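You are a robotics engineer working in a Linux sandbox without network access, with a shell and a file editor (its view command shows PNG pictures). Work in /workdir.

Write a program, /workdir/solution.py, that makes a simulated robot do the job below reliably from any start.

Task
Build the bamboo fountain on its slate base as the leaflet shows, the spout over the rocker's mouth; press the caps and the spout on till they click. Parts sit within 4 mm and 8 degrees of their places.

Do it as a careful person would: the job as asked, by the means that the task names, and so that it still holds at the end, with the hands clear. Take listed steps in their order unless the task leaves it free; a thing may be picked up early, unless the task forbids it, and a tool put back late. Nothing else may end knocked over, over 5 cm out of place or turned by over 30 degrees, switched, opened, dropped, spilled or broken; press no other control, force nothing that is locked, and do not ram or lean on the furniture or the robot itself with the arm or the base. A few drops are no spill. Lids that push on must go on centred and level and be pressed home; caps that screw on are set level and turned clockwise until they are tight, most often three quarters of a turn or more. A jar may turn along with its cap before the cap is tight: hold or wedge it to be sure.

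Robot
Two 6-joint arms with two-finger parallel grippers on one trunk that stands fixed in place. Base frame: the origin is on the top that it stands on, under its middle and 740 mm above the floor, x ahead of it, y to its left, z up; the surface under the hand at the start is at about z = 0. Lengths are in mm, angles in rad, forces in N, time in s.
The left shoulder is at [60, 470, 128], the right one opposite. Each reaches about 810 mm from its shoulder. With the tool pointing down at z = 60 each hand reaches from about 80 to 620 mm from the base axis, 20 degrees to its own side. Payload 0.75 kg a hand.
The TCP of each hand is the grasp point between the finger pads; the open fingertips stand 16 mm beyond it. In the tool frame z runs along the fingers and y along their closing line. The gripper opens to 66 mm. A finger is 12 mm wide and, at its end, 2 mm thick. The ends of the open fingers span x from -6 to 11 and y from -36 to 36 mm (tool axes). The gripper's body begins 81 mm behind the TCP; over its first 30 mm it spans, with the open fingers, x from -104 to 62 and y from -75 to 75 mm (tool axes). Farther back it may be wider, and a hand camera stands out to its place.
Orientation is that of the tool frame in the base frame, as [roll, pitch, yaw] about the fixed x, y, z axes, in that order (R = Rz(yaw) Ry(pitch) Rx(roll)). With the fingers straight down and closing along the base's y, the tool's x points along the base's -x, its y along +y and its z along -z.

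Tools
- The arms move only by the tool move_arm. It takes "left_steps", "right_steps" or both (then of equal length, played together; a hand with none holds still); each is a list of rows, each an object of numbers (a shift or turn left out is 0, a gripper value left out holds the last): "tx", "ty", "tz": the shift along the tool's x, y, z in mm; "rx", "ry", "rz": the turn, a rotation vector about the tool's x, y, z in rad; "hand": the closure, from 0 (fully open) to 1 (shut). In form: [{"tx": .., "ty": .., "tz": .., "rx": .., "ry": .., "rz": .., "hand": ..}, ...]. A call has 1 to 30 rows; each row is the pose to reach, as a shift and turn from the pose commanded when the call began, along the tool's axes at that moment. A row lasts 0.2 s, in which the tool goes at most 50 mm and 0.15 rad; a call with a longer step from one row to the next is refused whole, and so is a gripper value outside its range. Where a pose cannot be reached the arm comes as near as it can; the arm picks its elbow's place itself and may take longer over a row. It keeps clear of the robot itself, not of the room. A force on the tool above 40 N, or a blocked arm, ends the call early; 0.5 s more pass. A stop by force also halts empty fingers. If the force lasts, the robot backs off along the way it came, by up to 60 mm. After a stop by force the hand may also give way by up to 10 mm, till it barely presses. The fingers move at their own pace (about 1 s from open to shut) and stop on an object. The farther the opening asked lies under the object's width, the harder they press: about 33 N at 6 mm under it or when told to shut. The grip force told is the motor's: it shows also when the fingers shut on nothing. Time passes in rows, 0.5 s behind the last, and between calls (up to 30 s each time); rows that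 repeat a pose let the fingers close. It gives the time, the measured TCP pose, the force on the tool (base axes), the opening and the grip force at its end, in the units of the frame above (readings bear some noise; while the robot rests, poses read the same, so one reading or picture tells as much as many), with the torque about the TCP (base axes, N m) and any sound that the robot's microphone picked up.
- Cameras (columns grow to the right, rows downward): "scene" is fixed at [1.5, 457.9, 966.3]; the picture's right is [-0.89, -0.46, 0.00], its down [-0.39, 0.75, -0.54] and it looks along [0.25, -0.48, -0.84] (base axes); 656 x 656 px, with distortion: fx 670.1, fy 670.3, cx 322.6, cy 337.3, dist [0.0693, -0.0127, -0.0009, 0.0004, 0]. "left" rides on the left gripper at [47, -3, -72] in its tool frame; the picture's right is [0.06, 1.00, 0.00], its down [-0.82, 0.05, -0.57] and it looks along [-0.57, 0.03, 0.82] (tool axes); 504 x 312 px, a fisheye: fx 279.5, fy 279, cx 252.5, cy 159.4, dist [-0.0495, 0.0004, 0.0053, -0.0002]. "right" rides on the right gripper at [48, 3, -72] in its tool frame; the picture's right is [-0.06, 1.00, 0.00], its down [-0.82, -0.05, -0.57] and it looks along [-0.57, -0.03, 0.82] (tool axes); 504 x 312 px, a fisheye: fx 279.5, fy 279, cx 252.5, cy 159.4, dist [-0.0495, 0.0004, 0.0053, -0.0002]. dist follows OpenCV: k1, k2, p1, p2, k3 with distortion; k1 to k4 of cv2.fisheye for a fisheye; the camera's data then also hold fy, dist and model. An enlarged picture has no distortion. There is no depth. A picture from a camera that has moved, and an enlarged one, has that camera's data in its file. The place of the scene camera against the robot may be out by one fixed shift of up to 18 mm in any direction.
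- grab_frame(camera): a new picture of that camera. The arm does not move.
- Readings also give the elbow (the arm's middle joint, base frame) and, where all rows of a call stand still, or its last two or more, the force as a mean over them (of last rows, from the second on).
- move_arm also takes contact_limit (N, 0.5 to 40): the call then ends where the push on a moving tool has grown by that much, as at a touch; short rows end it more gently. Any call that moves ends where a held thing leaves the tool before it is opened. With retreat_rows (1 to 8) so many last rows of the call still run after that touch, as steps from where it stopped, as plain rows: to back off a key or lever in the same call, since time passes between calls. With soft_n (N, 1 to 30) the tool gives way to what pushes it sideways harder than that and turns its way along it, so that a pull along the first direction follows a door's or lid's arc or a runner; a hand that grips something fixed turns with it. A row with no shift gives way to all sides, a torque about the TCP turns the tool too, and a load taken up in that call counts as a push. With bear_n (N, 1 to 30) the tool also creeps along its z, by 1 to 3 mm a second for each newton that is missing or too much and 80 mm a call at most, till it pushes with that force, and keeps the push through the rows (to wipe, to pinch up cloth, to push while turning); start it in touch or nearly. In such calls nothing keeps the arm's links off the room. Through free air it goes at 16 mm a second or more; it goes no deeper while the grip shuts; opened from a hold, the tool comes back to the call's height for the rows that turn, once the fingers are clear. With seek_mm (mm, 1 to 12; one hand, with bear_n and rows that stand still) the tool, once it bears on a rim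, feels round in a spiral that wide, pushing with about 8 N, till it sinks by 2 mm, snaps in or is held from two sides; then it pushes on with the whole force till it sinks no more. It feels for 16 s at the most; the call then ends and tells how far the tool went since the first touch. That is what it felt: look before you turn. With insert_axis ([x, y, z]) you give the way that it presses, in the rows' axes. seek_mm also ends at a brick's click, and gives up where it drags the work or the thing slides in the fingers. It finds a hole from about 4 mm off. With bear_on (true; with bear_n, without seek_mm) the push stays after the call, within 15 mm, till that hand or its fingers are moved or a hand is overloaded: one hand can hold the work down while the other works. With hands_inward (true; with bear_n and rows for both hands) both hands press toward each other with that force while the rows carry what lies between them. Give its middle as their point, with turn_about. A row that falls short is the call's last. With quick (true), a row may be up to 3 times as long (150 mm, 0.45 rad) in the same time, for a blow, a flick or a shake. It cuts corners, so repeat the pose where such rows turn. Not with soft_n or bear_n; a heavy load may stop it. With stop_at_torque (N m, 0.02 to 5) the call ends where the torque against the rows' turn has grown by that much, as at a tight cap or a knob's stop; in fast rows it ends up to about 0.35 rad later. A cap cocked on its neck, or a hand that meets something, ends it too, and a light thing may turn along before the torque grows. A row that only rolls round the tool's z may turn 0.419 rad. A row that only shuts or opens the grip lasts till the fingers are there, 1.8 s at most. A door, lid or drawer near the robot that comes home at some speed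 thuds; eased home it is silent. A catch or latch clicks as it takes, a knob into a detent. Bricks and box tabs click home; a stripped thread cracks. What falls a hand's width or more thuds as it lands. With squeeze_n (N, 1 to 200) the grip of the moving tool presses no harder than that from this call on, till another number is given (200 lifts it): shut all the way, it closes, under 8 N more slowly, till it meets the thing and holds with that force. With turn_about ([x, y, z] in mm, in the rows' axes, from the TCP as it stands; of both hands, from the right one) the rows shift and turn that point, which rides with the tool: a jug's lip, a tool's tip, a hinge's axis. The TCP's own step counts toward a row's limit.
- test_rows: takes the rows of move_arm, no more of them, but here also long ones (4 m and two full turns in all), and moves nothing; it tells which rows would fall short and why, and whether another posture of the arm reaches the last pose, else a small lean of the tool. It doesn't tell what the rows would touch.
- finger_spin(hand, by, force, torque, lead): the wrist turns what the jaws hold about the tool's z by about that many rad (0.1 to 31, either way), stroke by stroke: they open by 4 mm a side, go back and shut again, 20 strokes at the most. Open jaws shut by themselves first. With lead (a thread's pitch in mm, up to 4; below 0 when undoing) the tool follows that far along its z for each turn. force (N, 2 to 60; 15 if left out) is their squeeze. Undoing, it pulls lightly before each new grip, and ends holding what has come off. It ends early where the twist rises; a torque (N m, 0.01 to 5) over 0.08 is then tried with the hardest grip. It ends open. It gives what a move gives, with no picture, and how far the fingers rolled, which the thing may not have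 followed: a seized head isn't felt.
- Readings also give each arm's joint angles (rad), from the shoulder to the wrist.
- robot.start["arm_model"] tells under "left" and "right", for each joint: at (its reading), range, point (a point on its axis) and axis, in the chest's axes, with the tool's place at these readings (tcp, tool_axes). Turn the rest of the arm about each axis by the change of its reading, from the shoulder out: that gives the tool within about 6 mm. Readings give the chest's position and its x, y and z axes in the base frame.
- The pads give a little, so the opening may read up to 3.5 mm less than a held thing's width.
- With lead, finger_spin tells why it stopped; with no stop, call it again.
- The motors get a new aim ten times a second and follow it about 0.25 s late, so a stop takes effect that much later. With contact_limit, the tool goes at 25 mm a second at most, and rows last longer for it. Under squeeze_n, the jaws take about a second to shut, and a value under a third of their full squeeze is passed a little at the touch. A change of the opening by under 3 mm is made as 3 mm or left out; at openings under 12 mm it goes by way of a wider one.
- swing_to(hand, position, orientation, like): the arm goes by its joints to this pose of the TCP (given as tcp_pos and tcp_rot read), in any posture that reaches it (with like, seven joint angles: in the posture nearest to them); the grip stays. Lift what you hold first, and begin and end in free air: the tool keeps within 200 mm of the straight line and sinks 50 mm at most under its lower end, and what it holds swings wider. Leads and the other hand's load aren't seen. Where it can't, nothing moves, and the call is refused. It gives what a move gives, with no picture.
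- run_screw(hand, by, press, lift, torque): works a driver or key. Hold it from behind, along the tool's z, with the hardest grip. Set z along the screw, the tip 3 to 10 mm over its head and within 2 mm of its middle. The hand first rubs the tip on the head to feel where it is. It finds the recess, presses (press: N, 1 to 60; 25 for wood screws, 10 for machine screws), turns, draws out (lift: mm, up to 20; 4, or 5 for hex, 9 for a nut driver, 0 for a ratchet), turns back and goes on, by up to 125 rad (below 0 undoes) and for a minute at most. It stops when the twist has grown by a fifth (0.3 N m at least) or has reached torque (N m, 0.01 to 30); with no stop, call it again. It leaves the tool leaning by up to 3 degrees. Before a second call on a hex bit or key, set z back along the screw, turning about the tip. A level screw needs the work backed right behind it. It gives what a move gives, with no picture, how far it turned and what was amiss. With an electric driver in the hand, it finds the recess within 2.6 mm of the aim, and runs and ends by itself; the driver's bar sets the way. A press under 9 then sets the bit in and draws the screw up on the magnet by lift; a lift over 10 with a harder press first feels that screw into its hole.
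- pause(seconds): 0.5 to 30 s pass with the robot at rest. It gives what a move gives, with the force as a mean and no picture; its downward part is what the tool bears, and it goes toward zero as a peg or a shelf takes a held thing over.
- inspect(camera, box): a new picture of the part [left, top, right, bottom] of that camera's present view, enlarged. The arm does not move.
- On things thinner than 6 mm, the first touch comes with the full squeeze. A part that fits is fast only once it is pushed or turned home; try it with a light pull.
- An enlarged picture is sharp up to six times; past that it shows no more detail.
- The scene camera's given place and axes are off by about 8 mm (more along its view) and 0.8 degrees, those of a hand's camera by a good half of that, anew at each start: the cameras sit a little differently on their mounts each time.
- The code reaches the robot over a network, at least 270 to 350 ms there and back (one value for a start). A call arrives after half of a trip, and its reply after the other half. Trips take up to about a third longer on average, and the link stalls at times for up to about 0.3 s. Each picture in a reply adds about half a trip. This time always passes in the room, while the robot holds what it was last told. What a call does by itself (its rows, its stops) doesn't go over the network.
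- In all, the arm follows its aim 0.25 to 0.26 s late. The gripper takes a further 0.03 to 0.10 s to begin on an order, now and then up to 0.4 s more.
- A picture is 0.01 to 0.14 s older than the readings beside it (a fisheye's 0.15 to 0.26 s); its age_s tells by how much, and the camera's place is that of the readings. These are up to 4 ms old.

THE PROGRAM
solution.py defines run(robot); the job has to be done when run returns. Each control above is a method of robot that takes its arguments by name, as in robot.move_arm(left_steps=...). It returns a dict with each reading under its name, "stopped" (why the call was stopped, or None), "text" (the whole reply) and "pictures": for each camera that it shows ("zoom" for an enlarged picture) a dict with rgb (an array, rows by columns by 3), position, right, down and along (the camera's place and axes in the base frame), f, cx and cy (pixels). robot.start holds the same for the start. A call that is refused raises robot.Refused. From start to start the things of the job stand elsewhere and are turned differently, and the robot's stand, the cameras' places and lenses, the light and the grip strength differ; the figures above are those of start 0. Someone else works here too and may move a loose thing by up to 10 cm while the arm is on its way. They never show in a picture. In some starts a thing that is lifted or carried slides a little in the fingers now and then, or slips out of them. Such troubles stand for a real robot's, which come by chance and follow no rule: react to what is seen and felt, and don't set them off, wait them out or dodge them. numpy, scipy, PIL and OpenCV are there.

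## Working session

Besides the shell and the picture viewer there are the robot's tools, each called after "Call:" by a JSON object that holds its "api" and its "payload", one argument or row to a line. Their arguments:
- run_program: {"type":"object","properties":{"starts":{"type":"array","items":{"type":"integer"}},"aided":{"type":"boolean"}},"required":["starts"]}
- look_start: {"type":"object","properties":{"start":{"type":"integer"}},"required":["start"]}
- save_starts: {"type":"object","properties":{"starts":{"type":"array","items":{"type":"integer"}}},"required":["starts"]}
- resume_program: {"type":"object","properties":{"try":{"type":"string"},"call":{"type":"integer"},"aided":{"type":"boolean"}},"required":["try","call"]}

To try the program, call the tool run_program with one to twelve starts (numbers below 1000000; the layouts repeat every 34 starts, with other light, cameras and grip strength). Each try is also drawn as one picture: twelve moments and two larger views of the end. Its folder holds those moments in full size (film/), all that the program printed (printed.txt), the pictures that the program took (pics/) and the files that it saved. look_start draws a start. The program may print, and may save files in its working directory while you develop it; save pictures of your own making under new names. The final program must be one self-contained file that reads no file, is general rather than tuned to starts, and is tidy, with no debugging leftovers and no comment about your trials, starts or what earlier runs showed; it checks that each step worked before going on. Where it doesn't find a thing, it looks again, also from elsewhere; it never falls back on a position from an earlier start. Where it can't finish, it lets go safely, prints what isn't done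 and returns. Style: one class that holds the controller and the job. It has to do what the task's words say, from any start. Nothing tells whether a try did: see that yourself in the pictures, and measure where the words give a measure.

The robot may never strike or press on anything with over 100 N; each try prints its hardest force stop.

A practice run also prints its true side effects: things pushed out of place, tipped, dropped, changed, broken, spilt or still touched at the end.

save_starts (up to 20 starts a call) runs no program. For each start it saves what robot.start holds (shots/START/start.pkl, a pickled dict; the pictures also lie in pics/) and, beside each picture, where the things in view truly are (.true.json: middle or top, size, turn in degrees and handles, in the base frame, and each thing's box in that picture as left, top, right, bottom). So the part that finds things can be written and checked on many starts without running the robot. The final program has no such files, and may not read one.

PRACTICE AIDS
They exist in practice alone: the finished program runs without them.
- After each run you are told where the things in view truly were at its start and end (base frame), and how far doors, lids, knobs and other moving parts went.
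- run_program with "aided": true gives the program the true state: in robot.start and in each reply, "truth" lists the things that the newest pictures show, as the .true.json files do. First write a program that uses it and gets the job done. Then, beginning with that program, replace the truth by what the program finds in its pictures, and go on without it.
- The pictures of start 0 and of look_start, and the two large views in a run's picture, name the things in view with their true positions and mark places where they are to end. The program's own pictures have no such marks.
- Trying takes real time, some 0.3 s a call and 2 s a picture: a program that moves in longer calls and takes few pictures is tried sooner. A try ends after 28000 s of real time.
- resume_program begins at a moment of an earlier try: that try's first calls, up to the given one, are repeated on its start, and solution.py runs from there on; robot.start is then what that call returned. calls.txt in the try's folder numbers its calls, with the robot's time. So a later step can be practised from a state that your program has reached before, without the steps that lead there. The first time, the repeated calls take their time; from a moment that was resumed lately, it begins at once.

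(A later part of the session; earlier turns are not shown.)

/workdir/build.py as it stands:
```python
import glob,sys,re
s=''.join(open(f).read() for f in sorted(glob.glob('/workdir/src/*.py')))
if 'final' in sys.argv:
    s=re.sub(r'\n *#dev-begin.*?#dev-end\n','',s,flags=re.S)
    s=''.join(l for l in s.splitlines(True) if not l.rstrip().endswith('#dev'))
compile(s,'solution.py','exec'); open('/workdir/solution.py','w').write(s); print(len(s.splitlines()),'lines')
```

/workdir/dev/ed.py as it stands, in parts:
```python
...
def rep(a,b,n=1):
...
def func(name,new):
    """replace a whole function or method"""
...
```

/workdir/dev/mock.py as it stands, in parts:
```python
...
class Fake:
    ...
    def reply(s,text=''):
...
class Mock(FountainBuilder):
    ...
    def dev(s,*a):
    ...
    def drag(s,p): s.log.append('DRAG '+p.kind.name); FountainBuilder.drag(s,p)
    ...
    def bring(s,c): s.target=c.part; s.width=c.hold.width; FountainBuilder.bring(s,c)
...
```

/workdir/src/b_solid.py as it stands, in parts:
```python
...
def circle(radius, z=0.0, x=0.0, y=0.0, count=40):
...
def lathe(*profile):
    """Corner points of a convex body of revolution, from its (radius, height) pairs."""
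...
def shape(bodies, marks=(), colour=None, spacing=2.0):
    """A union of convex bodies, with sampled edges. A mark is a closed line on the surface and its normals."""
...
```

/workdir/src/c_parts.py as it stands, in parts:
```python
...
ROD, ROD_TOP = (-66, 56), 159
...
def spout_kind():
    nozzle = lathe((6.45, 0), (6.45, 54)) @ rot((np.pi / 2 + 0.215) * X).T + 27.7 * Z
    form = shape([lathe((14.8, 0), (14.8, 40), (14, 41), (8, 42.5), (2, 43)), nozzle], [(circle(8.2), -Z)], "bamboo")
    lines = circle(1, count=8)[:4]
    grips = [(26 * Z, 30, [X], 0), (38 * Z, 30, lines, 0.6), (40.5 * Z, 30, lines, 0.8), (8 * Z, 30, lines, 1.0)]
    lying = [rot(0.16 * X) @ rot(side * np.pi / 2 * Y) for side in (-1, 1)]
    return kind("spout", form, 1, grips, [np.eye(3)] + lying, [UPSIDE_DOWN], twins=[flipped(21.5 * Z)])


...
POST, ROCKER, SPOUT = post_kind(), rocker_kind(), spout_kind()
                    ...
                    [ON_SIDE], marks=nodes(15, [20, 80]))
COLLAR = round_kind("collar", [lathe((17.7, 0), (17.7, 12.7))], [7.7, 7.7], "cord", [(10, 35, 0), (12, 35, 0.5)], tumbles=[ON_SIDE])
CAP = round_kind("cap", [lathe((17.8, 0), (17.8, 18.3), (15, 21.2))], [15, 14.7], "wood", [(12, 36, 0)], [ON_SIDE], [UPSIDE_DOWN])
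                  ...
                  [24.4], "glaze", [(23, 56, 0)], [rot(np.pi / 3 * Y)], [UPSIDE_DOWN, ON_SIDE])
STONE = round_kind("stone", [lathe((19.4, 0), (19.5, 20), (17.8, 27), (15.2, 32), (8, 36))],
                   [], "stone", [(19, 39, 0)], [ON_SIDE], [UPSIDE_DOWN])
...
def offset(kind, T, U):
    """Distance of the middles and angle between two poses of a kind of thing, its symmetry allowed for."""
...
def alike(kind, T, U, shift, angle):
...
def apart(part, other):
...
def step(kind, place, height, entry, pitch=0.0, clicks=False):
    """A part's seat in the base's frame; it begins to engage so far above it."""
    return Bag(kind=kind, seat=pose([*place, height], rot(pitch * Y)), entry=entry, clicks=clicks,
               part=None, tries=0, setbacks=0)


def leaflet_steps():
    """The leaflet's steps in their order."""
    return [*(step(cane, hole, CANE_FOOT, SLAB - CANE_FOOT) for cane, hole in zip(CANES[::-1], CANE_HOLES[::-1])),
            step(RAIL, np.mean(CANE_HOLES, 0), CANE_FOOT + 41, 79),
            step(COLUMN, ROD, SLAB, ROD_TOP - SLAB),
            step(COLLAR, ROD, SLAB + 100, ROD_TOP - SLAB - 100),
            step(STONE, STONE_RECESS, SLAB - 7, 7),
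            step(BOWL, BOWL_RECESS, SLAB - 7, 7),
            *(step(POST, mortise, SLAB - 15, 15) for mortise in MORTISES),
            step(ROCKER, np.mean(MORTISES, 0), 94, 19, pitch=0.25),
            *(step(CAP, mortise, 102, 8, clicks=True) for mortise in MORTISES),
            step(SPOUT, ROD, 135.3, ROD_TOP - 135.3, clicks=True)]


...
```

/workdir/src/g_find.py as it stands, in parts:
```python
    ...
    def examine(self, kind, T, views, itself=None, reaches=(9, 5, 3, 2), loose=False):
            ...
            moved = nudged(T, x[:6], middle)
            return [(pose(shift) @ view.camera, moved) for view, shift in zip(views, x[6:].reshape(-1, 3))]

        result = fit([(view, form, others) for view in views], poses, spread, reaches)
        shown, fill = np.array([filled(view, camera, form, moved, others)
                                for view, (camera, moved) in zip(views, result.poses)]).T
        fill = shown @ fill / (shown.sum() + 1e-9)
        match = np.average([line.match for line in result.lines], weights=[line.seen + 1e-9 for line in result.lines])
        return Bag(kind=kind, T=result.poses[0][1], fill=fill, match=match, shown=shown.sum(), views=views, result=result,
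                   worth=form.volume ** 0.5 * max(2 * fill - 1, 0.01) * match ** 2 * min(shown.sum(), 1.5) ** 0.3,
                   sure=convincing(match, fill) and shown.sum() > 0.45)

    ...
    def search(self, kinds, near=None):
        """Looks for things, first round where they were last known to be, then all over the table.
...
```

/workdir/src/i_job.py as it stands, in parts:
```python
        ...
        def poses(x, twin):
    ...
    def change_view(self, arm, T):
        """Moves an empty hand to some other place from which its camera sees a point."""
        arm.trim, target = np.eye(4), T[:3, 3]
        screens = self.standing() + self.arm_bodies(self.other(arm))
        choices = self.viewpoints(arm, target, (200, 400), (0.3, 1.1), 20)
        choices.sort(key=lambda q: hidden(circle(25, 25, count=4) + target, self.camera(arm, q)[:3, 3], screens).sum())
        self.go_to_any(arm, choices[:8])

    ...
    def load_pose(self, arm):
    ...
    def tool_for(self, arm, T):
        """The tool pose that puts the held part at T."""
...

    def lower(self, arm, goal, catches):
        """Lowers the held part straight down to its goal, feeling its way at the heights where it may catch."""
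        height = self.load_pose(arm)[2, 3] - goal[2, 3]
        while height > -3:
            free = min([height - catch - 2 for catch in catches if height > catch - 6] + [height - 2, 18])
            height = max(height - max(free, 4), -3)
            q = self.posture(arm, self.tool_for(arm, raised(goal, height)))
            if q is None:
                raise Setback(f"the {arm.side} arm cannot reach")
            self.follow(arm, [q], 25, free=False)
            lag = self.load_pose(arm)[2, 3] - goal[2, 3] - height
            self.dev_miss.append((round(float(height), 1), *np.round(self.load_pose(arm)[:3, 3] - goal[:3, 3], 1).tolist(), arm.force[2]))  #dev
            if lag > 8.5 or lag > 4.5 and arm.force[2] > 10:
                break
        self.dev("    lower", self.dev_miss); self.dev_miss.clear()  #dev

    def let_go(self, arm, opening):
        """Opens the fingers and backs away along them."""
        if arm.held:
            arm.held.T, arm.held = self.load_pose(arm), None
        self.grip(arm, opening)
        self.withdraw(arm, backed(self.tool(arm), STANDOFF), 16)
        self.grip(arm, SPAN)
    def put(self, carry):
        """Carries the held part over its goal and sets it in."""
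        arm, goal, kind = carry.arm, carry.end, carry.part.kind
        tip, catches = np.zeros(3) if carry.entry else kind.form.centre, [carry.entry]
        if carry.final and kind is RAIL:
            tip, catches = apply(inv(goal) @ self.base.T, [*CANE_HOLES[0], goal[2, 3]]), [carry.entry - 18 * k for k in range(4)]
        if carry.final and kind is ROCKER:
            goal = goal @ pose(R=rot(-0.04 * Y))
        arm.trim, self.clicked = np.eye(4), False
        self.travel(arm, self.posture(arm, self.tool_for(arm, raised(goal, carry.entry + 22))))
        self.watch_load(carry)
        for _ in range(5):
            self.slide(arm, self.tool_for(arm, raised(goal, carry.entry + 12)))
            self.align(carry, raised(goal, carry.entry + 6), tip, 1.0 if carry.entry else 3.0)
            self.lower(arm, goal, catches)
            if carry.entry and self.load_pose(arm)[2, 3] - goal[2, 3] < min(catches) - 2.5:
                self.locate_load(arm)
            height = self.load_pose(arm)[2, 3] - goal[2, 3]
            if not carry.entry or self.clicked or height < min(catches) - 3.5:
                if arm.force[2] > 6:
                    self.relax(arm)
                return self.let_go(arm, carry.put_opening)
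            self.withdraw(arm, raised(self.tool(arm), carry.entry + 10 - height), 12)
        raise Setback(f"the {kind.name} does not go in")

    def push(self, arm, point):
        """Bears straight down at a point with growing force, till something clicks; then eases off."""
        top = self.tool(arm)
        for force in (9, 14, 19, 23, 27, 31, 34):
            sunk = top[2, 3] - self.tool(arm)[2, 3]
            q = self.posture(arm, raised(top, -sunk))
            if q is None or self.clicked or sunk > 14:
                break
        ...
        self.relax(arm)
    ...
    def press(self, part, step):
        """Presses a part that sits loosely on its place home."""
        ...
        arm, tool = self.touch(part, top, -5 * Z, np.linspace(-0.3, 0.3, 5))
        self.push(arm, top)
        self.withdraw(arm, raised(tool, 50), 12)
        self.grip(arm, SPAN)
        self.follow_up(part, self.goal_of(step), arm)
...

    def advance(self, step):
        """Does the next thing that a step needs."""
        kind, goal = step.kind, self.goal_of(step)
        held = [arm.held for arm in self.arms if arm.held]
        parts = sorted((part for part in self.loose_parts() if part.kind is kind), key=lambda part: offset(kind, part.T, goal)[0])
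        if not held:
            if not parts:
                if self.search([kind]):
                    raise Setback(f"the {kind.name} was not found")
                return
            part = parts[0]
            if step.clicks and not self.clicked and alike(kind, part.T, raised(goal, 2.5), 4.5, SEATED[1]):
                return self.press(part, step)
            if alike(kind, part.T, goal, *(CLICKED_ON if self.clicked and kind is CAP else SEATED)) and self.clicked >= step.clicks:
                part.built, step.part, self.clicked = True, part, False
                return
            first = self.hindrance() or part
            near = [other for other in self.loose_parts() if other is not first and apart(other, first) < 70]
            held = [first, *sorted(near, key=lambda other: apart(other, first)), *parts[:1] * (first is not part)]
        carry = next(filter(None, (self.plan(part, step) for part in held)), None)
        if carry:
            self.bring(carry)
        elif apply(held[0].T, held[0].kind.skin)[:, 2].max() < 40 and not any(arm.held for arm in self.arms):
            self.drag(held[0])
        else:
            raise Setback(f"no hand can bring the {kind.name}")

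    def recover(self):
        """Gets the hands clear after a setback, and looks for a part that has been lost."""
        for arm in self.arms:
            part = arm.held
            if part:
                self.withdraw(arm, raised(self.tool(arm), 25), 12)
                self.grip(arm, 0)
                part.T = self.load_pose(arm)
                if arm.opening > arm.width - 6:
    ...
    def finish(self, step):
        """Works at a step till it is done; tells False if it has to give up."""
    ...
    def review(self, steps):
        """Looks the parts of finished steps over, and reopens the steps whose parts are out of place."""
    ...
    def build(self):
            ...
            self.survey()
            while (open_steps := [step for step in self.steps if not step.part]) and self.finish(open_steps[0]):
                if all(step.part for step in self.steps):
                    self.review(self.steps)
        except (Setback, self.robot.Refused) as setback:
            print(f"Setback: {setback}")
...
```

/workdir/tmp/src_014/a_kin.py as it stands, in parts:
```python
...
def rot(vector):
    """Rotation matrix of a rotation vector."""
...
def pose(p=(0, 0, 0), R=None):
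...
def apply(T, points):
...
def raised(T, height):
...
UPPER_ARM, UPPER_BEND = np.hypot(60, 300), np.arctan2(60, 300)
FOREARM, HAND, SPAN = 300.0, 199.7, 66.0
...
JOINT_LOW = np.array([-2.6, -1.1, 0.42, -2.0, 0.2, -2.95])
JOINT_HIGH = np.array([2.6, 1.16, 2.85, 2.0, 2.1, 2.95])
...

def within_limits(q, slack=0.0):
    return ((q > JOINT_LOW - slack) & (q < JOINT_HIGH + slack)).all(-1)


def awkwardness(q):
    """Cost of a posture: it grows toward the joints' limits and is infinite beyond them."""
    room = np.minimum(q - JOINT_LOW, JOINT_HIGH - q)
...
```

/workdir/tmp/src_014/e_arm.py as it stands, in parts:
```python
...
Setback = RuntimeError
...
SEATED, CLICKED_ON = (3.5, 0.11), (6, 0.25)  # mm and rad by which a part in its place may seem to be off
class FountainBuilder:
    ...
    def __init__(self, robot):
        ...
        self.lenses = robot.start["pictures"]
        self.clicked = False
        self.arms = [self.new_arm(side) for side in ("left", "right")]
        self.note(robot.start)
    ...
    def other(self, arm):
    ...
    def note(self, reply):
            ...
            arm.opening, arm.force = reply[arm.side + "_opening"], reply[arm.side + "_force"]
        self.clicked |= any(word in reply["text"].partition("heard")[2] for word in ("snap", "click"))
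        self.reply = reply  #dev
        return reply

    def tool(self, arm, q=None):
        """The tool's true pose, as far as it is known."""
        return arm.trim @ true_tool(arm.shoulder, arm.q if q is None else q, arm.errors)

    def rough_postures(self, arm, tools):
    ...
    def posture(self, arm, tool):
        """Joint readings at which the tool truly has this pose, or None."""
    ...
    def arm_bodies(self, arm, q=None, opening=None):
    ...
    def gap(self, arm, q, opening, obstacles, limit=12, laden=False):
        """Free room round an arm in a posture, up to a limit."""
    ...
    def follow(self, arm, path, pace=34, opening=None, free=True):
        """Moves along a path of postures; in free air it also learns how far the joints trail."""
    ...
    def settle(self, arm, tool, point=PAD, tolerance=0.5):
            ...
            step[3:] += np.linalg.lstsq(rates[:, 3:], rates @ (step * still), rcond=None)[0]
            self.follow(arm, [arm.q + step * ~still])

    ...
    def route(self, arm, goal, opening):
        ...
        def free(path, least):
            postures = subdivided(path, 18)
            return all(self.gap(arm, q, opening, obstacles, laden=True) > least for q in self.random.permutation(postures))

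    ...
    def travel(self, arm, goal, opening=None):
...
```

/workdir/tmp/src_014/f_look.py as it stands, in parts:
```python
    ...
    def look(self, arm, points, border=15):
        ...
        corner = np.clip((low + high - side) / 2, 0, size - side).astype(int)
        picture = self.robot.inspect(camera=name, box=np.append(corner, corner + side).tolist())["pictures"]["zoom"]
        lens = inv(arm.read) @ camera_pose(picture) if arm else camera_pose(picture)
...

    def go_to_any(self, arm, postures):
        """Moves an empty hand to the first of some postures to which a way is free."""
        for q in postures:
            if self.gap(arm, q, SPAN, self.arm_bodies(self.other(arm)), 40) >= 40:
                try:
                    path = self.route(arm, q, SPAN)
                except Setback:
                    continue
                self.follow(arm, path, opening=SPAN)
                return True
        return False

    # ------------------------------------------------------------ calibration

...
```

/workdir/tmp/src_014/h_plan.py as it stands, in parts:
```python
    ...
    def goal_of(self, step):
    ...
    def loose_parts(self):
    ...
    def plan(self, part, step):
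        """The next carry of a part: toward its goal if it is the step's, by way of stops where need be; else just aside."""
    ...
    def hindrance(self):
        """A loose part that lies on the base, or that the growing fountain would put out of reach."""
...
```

```bash
cd /workdir/dev && cat > e4.py <<'EOF'
from ed import *
rep('''lathe((6.45, 0), (6.45, 54)) @ rot((np.pi / 2 + 0.215) * X).T + 27.7 * Z''','''lathe((6.45, 0), (6.45, 54.1)) @ rot((np.pi / 2 + 0.186) * X).T + 28.3 * Z''')
rep('''    form = shape([lathe((14.8, 0), (14.8, 40), (14, 41), (8, 42.5), (2, 43)), nozzle], [(circle(8.2), -Z)], "bamboo")''',
'''    body, node = lathe((14.9, 0), (14.9, 42.1), (8.2, 43.3), (2, 43.7)), lathe((15.35, 36), (15.35, 38))
    form = shape([body, node, nozzle], [(circle(8.2), -Z)], "bamboo")''')
rep("lathe((17.7, 0), (17.7, 12.7))], [7.7, 7.7]","lathe((17.9, 0), (17.9, 12.9))], [7.85, 7.85]")
rep("lathe((19.4, 0), (19.5, 20), (17.8, 27), (15.2, 32), (8, 36))","lathe((19.7, 0), (20.1, 16), (19.2, 23.6), (17, 29.6), (13.5, 34.6), (8, 37), (2, 38.5))")
rep("step(SPOUT, ROD, 135.3, ROD_TOP - 135.3, clicks=True)","step(SPOUT, ROD, 135.2, ROD_TOP - 135.2, clicks=True)")
func('within_limits','''
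def within_limits(q, slack=0.0):
    """Whether postures keep to the joints' ranges, with the wrist well in front of the waist's axis."""
    ahead = UPPER_ARM * np.sin(q[..., 1] + UPPER_BEND) + FOREARM * np.sin(q[..., 1] + q[..., 2])
    return ((q > JOINT_LOW - slack) & (q < JOINT_HIGH + slack)).all(-1) & (ahead > 70 - 400 * slack)
''')
rep('''            return all(self.gap(arm, q, opening, obstacles, laden=True) > least for q in self.random.permutation(postures))''',
'''            return within_limits(postures[1:], 0.1).all() and all(self.gap(arm, q, opening, obstacles, laden=True) > least
                                                                  for q in self.random.permutation(postures))''')
func('go_to_any','''
    def go_to_any(self, arm, postures):
        """Moves an empty hand to the first of some postures that it can get to."""
        for q in postures:
            if self.gap(arm, q, SPAN, self.arm_bodies(self.other(arm)), 40) >= 40:
                try:
                    self.travel(arm, q, SPAN)
                    return True
                except Setback as setback:
                    print(f"Setback: {setback}")
                    self.dev("SETBACK (go_to_any)", setback)  #dev
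        return False
''')
rep('''worth=form.volume ** 0.5 * max(2 * fill - 1, 0.01) * match ** 2 * min(shown.sum(), 1.5) ** 0.3,''','''worth=likely * form.volume ** 0.5 * max(2 * fill - 1, 0.01) * match ** 2 * min(shown.sum(), 1.5) ** 0.3,''')
rep('''        return Bag(kind=kind, T=result.poses[0][1], fill=fill, match=match, shown=shown.sum(), views=views, result=result,''','''        likely = 0.72 if T[2, 2] < -0.9 else 1
        return Bag(kind=kind, T=result.poses[0][1], fill=fill, match=match, shown=shown.sum(),''')
func('lower','''
    def lower(self, arm, goal, catches):
        """Lowers the held part straight down to its goal, in short steps at the heights where it may catch.

        Where it does catch, the hand circles a little."""
        def sink(ways, pace):
            path = [self.posture(arm, self.tool_for(arm, pose(way) @ goal)) for way in ways]
            if any(q is None for q in path):
                raise Setback(f"the {arm.side} arm cannot reach")
            self.follow(arm, path, pace, free=False)
            self.dev_miss.append(("W" if len(ways) > 1 else round(float(aim), 1), *np.round(self.load_pose(arm)[:3, 3] - goal[:3, 3], 1).tolist(), arm.force[2]))  #dev
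            return self.load_pose(arm)[2, 3] - goal[2, 3]

        aim = height = self.load_pose(arm)[2, 3] - goal[2, 3]
        while aim > -3 and height - aim < (4.5 if arm.force[2] > 10 else 8.5):
            free = min([aim - catch - 2 for catch in catches if height > catch - 4] + [aim - 2, 18])
            aim = max(aim - max(free, 4), -3)
            height = sink([aim * Z], 25)
            if height - aim > 3.5 and any(-4 < height - catch < 2.5 for catch in catches if catch):
                height = sink([*circle(2.5, aim, count=8), aim * Z], 2.5)
        self.dev("    lower", self.dev_miss); self.dev_miss.clear()  #dev
''')
rep("self.follow(arm, [arm.q + step * ~still])","self.follow(arm, [arm.q + step * ~still], 2 if arm.adrift else 34)")
rep("if q is None or self.clicked or sunk > 14:","if q is None or self.clicked and force > 20 or sunk > 14:")
rep('''"""Bears straight down at a point with growing force, till something clicks; then eases off."""''','''"""Bears straight down at a point, firmly and then ever harder till something has clicked; then eases off."""''')
rep("        self.push(arm, top)\n","        self.push(arm, top)\n        self.presses += 1\n")
rep("arm.trim, self.clicked = np.eye(4), False","arm.trim, self.clicked, self.presses = np.eye(4), False, 0")
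rep("        self.clicked = False\n        self.arms","        self.clicked, self.presses = False, 0\n        self.arms")
rep('''        self.clicked |= any(word in reply["text"].partition("heard")[2] for word in ("snap", "click"))
        self.reply = reply  #dev
        return reply
''','''        self.reply = reply  #dev
        return self.listen(reply)

    def listen(self, reply):
        self.clicked |= any(word in reply["text"].partition("heard")[2] for word in ("snap", "click"))
        return reply
''')
rep('''picture = self.robot.inspect(camera=name, box=np.append(corner, corner + side).tolist())["pictures"]["zoom"]''','''picture = self.listen(self.robot.inspect(camera=name, box=np.append(corner, corner + side).tolist()))["pictures"]["zoom"]''')
rep("part=None, tries=0, setbacks=0)","part=None, tries=0, setbacks=0, reviews=0)")
func('advance','''
    def advance(self, step):
        """Does the next thing that a step needs."""
        kind, goal = step.kind, self.goal_of(step)
        held = [arm.held for arm in self.arms if arm.held]
        done = [other for other in self.steps if other.part]
        part = min((part for part in self.loose_parts() if part.kind is kind), key=lambda part: offset(kind, part.T, goal)[0], default=None)
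        home = not step.clicks or self.clicked and self.presses > 0
        if held:
            self.move_one(held, step)
        elif done and step.reviews < step.setbacks // 2:
            step.reviews += 1
            self.review(done)
        elif part is None:
            if self.search([kind]):
                raise Setback(f"the {kind.name} was not found")
        elif not home and self.presses < 2 and alike(kind, part.T, raised(goal, 2.5), 4.5, SEATED[1]):
            self.press(part, step)
        elif home and alike(kind, part.T, goal, *(CLICKED_ON if kind is CAP else SEATED)):
            part.built, step.part, self.clicked, self.presses = True, part, False, 0
        else:
            first = self.hindrance() or part
            near = [other for other in self.loose_parts() if other is not first and apart(other, first) < 70]
            self.move_one([first, *sorted(near, key=lambda other: apart(other, first)), *[part] * (first is not part)], step)

    def move_one(self, parts, step):
        """Carries the first of some parts for which there is a way; failing that, drags the first into the open."""
        carry = next(filter(None, (self.plan(part, step) for part in parts)), None)
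        if carry:
            self.bring(carry)
        elif apply(parts[0].T, parts[0].kind.skin)[:, 2].max() < 40 and not any(arm.held for arm in self.arms):
            self.drag(parts[0])
        else:
            raise Setback(f"no hand can bring the {step.kind.name}")
''')
func('finish','''
    def assemble(self):
        """Works at the first step that is not done, till all are or one has been tried too often."""
        upset = False
        while (step := next((step for step in self.steps if not step.part), None)) and step.tries < 24 and step.setbacks < 7:
            step.tries += 1
            try:
                if upset:
                    self.recover()
                upset = False
                self.advance(step)
                if all(other.part for other in self.steps):
                    self.review(self.steps)
            except (Setback, self.robot.Refused) as setback:
                print(f"Setback: {setback}")
                self.dev("SETBACK", setback)  #dev
                step.setbacks, upset = step.setbacks + 1, True
''')
rep('''            while (open_steps := [step for step in self.steps if not step.part]) and self.finish(open_steps[0]):
                if all(step.part for step in self.steps):
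                    self.review(self.steps)
''','''            self.assemble()
''')
EOF
python e4.py; cat mock.py
```

```text
"""mock.py first last [v] [odd] [jit]: planner + control flow on synthetic layouts, perfect sight"""
from rec import *
from lay import layout
import traceback
NAMES={'catch bowl':BOWL,'knocking stone':STONE,'forked post':POST,'bamboo rocker':ROCKER,'bamboo column':COLUMN,'corded collar':COLLAR,'fence rail':RAIL,'post cap':CAP,'bamboo spout':SPOUT,**{c.name:c for c in CANES}}
CYL=shape([lathe((103,-50),(115,76))],spacing=50)
class Fake:
    class Refused(Exception): pass
    def __init__(s,start,rng): s.start=start; s.rng=rng; s.t=0; s.calls=0; s.tests=0
    def bind(s,b): s.b=b; s.c={a.side:forward(a.shoulder,a.q) for a in b.arms}; s.q={a.side:a.q for a in b.arms}; s.op={a.side:66 for a in b.arms}; s.worst=(99,'')
    def reply(s,text=''):
        r=dict(text=text,stopped=None,time_s=s.t); s.calls+=1
        for a in s.b.arms:
            T=forward(a.shoulder,s.q[a.side])
            r.update({a.side+'_'+k:v for k,v in {'tcp_pos':T[:3,3],'tcp_rot':[np.arctan2(T[2,1],T[2,2]),-np.arcsin(T[2,0]),np.arctan2(T[1,0],T[0,0])],'joint angles':np.insert(s.q[a.side]*a.signs,2,0),'opening':s.op[a.side],'force':[0,0,0],'finger_force':0}.items()})
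        return r
    def barred(s,a,T): return clearance(apply(T,hand_points(s.op[a.side])[0]),0,[(CYL,pose(a.shoulder*[1,1,0]),0)],5)<0
    def test_rows(s,**k):
        (n,rows),=k.items(); a=s.b.arms[n[0]=='r']; s.tests+=1
        bad=[str(i+1) for i,r in enumerate(rows) if s.barred(a,s.c[a.side]@twist(np.array([r[k] for k in ROW_KEYS])))]
        return dict(text='would fall short: row %s (row 8)'%', '.join(bad) if bad else 'every row is in reach')
    def swing_to(s,**k): return s.reply()
    def move_arm(s,**k):
        (n,rows),=k.items(); b=s.b; a=b.arms[n[0]=='r']; T0=P=s.c[a.side]; text=''
        who=[f.name for f in traceback.extract_stack()[-6:-2]]
        for r in rows:
            T=T0@twist(np.array([r[k] for k in ROW_KEYS])); d=untwist(inv(P)@T); P=T; s.t+=.2
            if np.linalg.norm(d[:3])>50 or np.linalg.norm(d[3:])>.15: raise s.Refused('step %s %s'%(d,who))
            if s.barred(a,T): s.b.log.append('BARRED %s'%who)
            c=backward(a.shoulder,T); q=s.q[a.side]; aim=c+SAG*weight_torques(c); s.q[a.side]=q=np.clip(q,aim-STICTION,aim+STICTION)
            if 'hand' in r: s.op[a.side]=66*(1-r['hand']) if r['hand']<1 or 'touch' in who else b.width-1.5
            if not {'press','touch','drag'}&set(who) and (who[-1]!='grip' or s.op[a.side]==66):
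                g=b.gap(a,q,s.op[a.side],b.standing(b.target)+b.fixtures()+b.obstacles()[-1:]+b.arm_bodies(b.other(a)),5)
                if g<s.worst[0] and g>-40: s.worst=(round(float(g),1),b.target and b.target.kind.name,"/".join(who[1:]))
        s.c[a.side]=T; s.t+=.8
        return s.reply('heard: snap' if 'push' in who else '')
class Mock(FountainBuilder):
    target=None
    def dev(s,*a):
        t=' '.join(str(round(float(k),2) if isinstance(k,(float,np.floating)) else k) for k in a)
        if a[0] in('SETBACK',) or a[0]=='PLAN' and (not isinstance(a[3],str) or a[5]>4): s.log.append(t.split(' pad')[0].replace('PLAN ',''))
        if 'v' in sys.argv and a[0][0]!=' ': print('%.0f'%time.process_time(),t)
    def dev_move(s,*a): pass
    def dev_reply(s,*a): pass
    def survey(s): s.wake(); s.floor=0
    def locate(s,part,T,*a,**k): return T
    def locate_load(s,arm): return True
    def close_views(s,*a): return [0]
    def drag(s,p): s.log.append('DRAG '+p.kind.name); FountainBuilder.drag(s,p)
    def check_table(s): return True
    def bring(s,c): s.target=c.part; s.width=c.hold.width; FountainBuilder.bring(s,c)
def make(n):
    rng=np.random.default_rng(n); L=n%20; r=Fake(pickle.load(open(f'/workdir/shots/{L}/start.pkl','rb')),rng); b=Mock(r); r.bind(b); b.log=[]
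    for a in b.arms: a.errors=rng.normal(size=23)*np.hstack([[.025]*6,[0,.002,.002,.005,.005,0],[3,3,0,0,0],[0]*6])
    T=layout(L); base=[t['centre'] for t in T if t['name']=='slate base'] or [[357,-20]]
    b.base=Bag(kind=BASE,T=pose([base[0][0]-7,base[0][1],0])@spin(-np.pi/2),built=True); y0=base[0][1]
    b.table_ends=np.array([y0-650,y0+650.]).clip([-900,530],[-530,900])
    c={t['name']:np.array(t['centre'])*[1,1,0] for t in T}; u=unit(c['longest cane']-c['long cane']); v=np.cross(Z,u)
    H=pose(c['medium cane']-23*u-35*v,np.column_stack([u,v,Z]))
    b.things=[b.base,Bag(kind=LEAFLET,T=pose([base[0][0]+222,y0-110,0]),built=False),Bag(kind=HOLDER,T=H,built=False)]
    if 'short cane' not in c: T.append(dict(name='short cane',centre=[200,200,33],tilt=0,yaw=0))
    for t in sorted(T,key=lambda t:-(t['name'] in NAMES and NAMES[t['name']].form.radius)):
        k=NAMES.get(t['name'])
        if not k: continue
        p=np.array(t['centre'])*[1,1,0]
        if is_cane(k) and k is not CANES[-1]: b.things.append(Bag(kind=k,T=pose(p+6*Z),built=False)); continue
        rest=resting(k.form,np.eye(3)); lev=22*(t['centre'][2]==36)
        if t['tilt']==90: rest=k.rests[rng.integers(1,3)] if k is SPOUT else k.rests[2]@spin(rng.uniform(0,np.pi)*(n>=20 and rng.random()<.5 or L in(4,7)))
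        if 'odd' in sys.argv and rng.random()<.2: rest=rng.choice(k.rests+k.tumbles); b.log.append('odd %s %s'%(k.name,rest[2,:3].round(1)))
        for i in range(2000):
            U=pose(p+lev*Z+rng.normal(size=3)*[1,1,0]*(25*(n>=20)+i/20))@spin(np.radians(t['yaw']) if n<20 and not t['tilt'] else rng.uniform(0,7))@rest
            P=apply(U,k.skin)
            if lev or clearance(P,0,b.standing()+b.fixtures(),12)>=(12 if n>=20 else 3) and P[:,1].max()<b.table_ends[1]-60: break
        b.things.append(Bag(kind=k,T=U,built=False))
    return r,b
if __name__=='__main__':
  import io,contextlib
  for n in range(int(sys.argv[1]),int(sys.argv[2])):
    r,b=make(n); t=time.time(); o=io.StringIO()
    with contextlib.redirect_stdout(sys.stdout if 'v' in sys.argv else o): b.build()
    import itertools as it
    left=[s.kind.name for s in b.steps if not s.part]
    print(n,'FAIL '+left[0]+str([apply(p.T,p.kind.form.centre).round() for p in b.loose_parts() if p.kind.name==left[0]]) if left else 'ok','%.0fs'%(time.time()-t),r.tests,r.worst,'; '.join(k for k,_ in it.groupby(b.log)).replace('  ',' ')[:420],flush=True)
```

```bash
cd /workdir && ls && wc -l src/*.py && python build.py && cd dev && (OMP_NUM_THREADS=1 timeout 560 python mock.py 0 12 2>&1 | tail -40)
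```

```text
build.py
dev
pics
runs
shots
solution.py
src
start0
tmp
   205 src/a_kin.py
   115 src/b_solid.py
   216 src/c_parts.py
   248 src/d_vision.py
   261 src/e_arm.py
   210 src/f_look.py
   219 src/g_find.py
   149 src/h_plan.py
   465 src/i_job.py
    72 src/y_dev.py
     4 src/z_run.py
  2164 total
2164 lines
0 ok 34s 1 (-2.1, 'short cane', 'lower/sink/follow') short cane left [142.  1.  6.] cost 5.14
1 ok 29s 0 (-0.5, 'rail', 'lower/sink/follow') post left [ 96. 134. 14.] cost 5.25
2 ok 24s 0 (-0.5, 'rail', 'lower/sink/follow') spout left [407. 608.  0.] cost 4.73
3 ok 22s 0 (-3.6, 'rail', 'lower/sink/follow') spout left [490. 366.  0.] cost 4.96
4 ok 49s 0 (-3.6, 'rail', 'lower/sink/follow') post right [ 460. -509.  14.] cost 8.39; post left [ 71. -105.  14.] cost 5.65; post right [ 259. -328.  14.] cost 4.51; spout left [428. 590.  0.] cost 4.75
5 ok 42s 6 (-1.5, 'rail', 'lower/sink/follow') rail left [186. 266.  0.] cost 4.6; post left [145. 90. 14.] cost 4.89; spout left [ 253. -146.  15.] cost 7.29
6 ok 36s 2 (-0.6, 'post', 'put/let_go/grip') rail left [142. 35.  0.] cost 2.57; spout left [422. 407.  0.] cost 4.55
7 ok 33s 0 (-1.2, 'rail', 'lower/sink/follow') post left [553. 286. 14.] cost 0.75; rail left [181. 36.  0.] cost 2.63; spout left [107. 275. 15.] cost 6.95
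8 ok 37s 4 (-1.3, 'collar', 'lower/sink/follow') collar right [ 112. -103.  0.] cost 2.66; post left [419. 607. 14.] cost 4.99; spout left [233. 632.  0.] cost 4.41
9 ok 21s 0 (0.4, 'collar', 'lower/sink/follow') spout left [340. 524.  0.] cost 4.67
10 ok 23s 0 (-0.5, 'rail', 'lower/sink/follow') spout left [449. 613. 15.] cost 2.37; spout left [ 148. -109.  15.] cost 6.96
11 ok 18s 0 (-0.5, 'rail', 'lower/sink/follow') 
```

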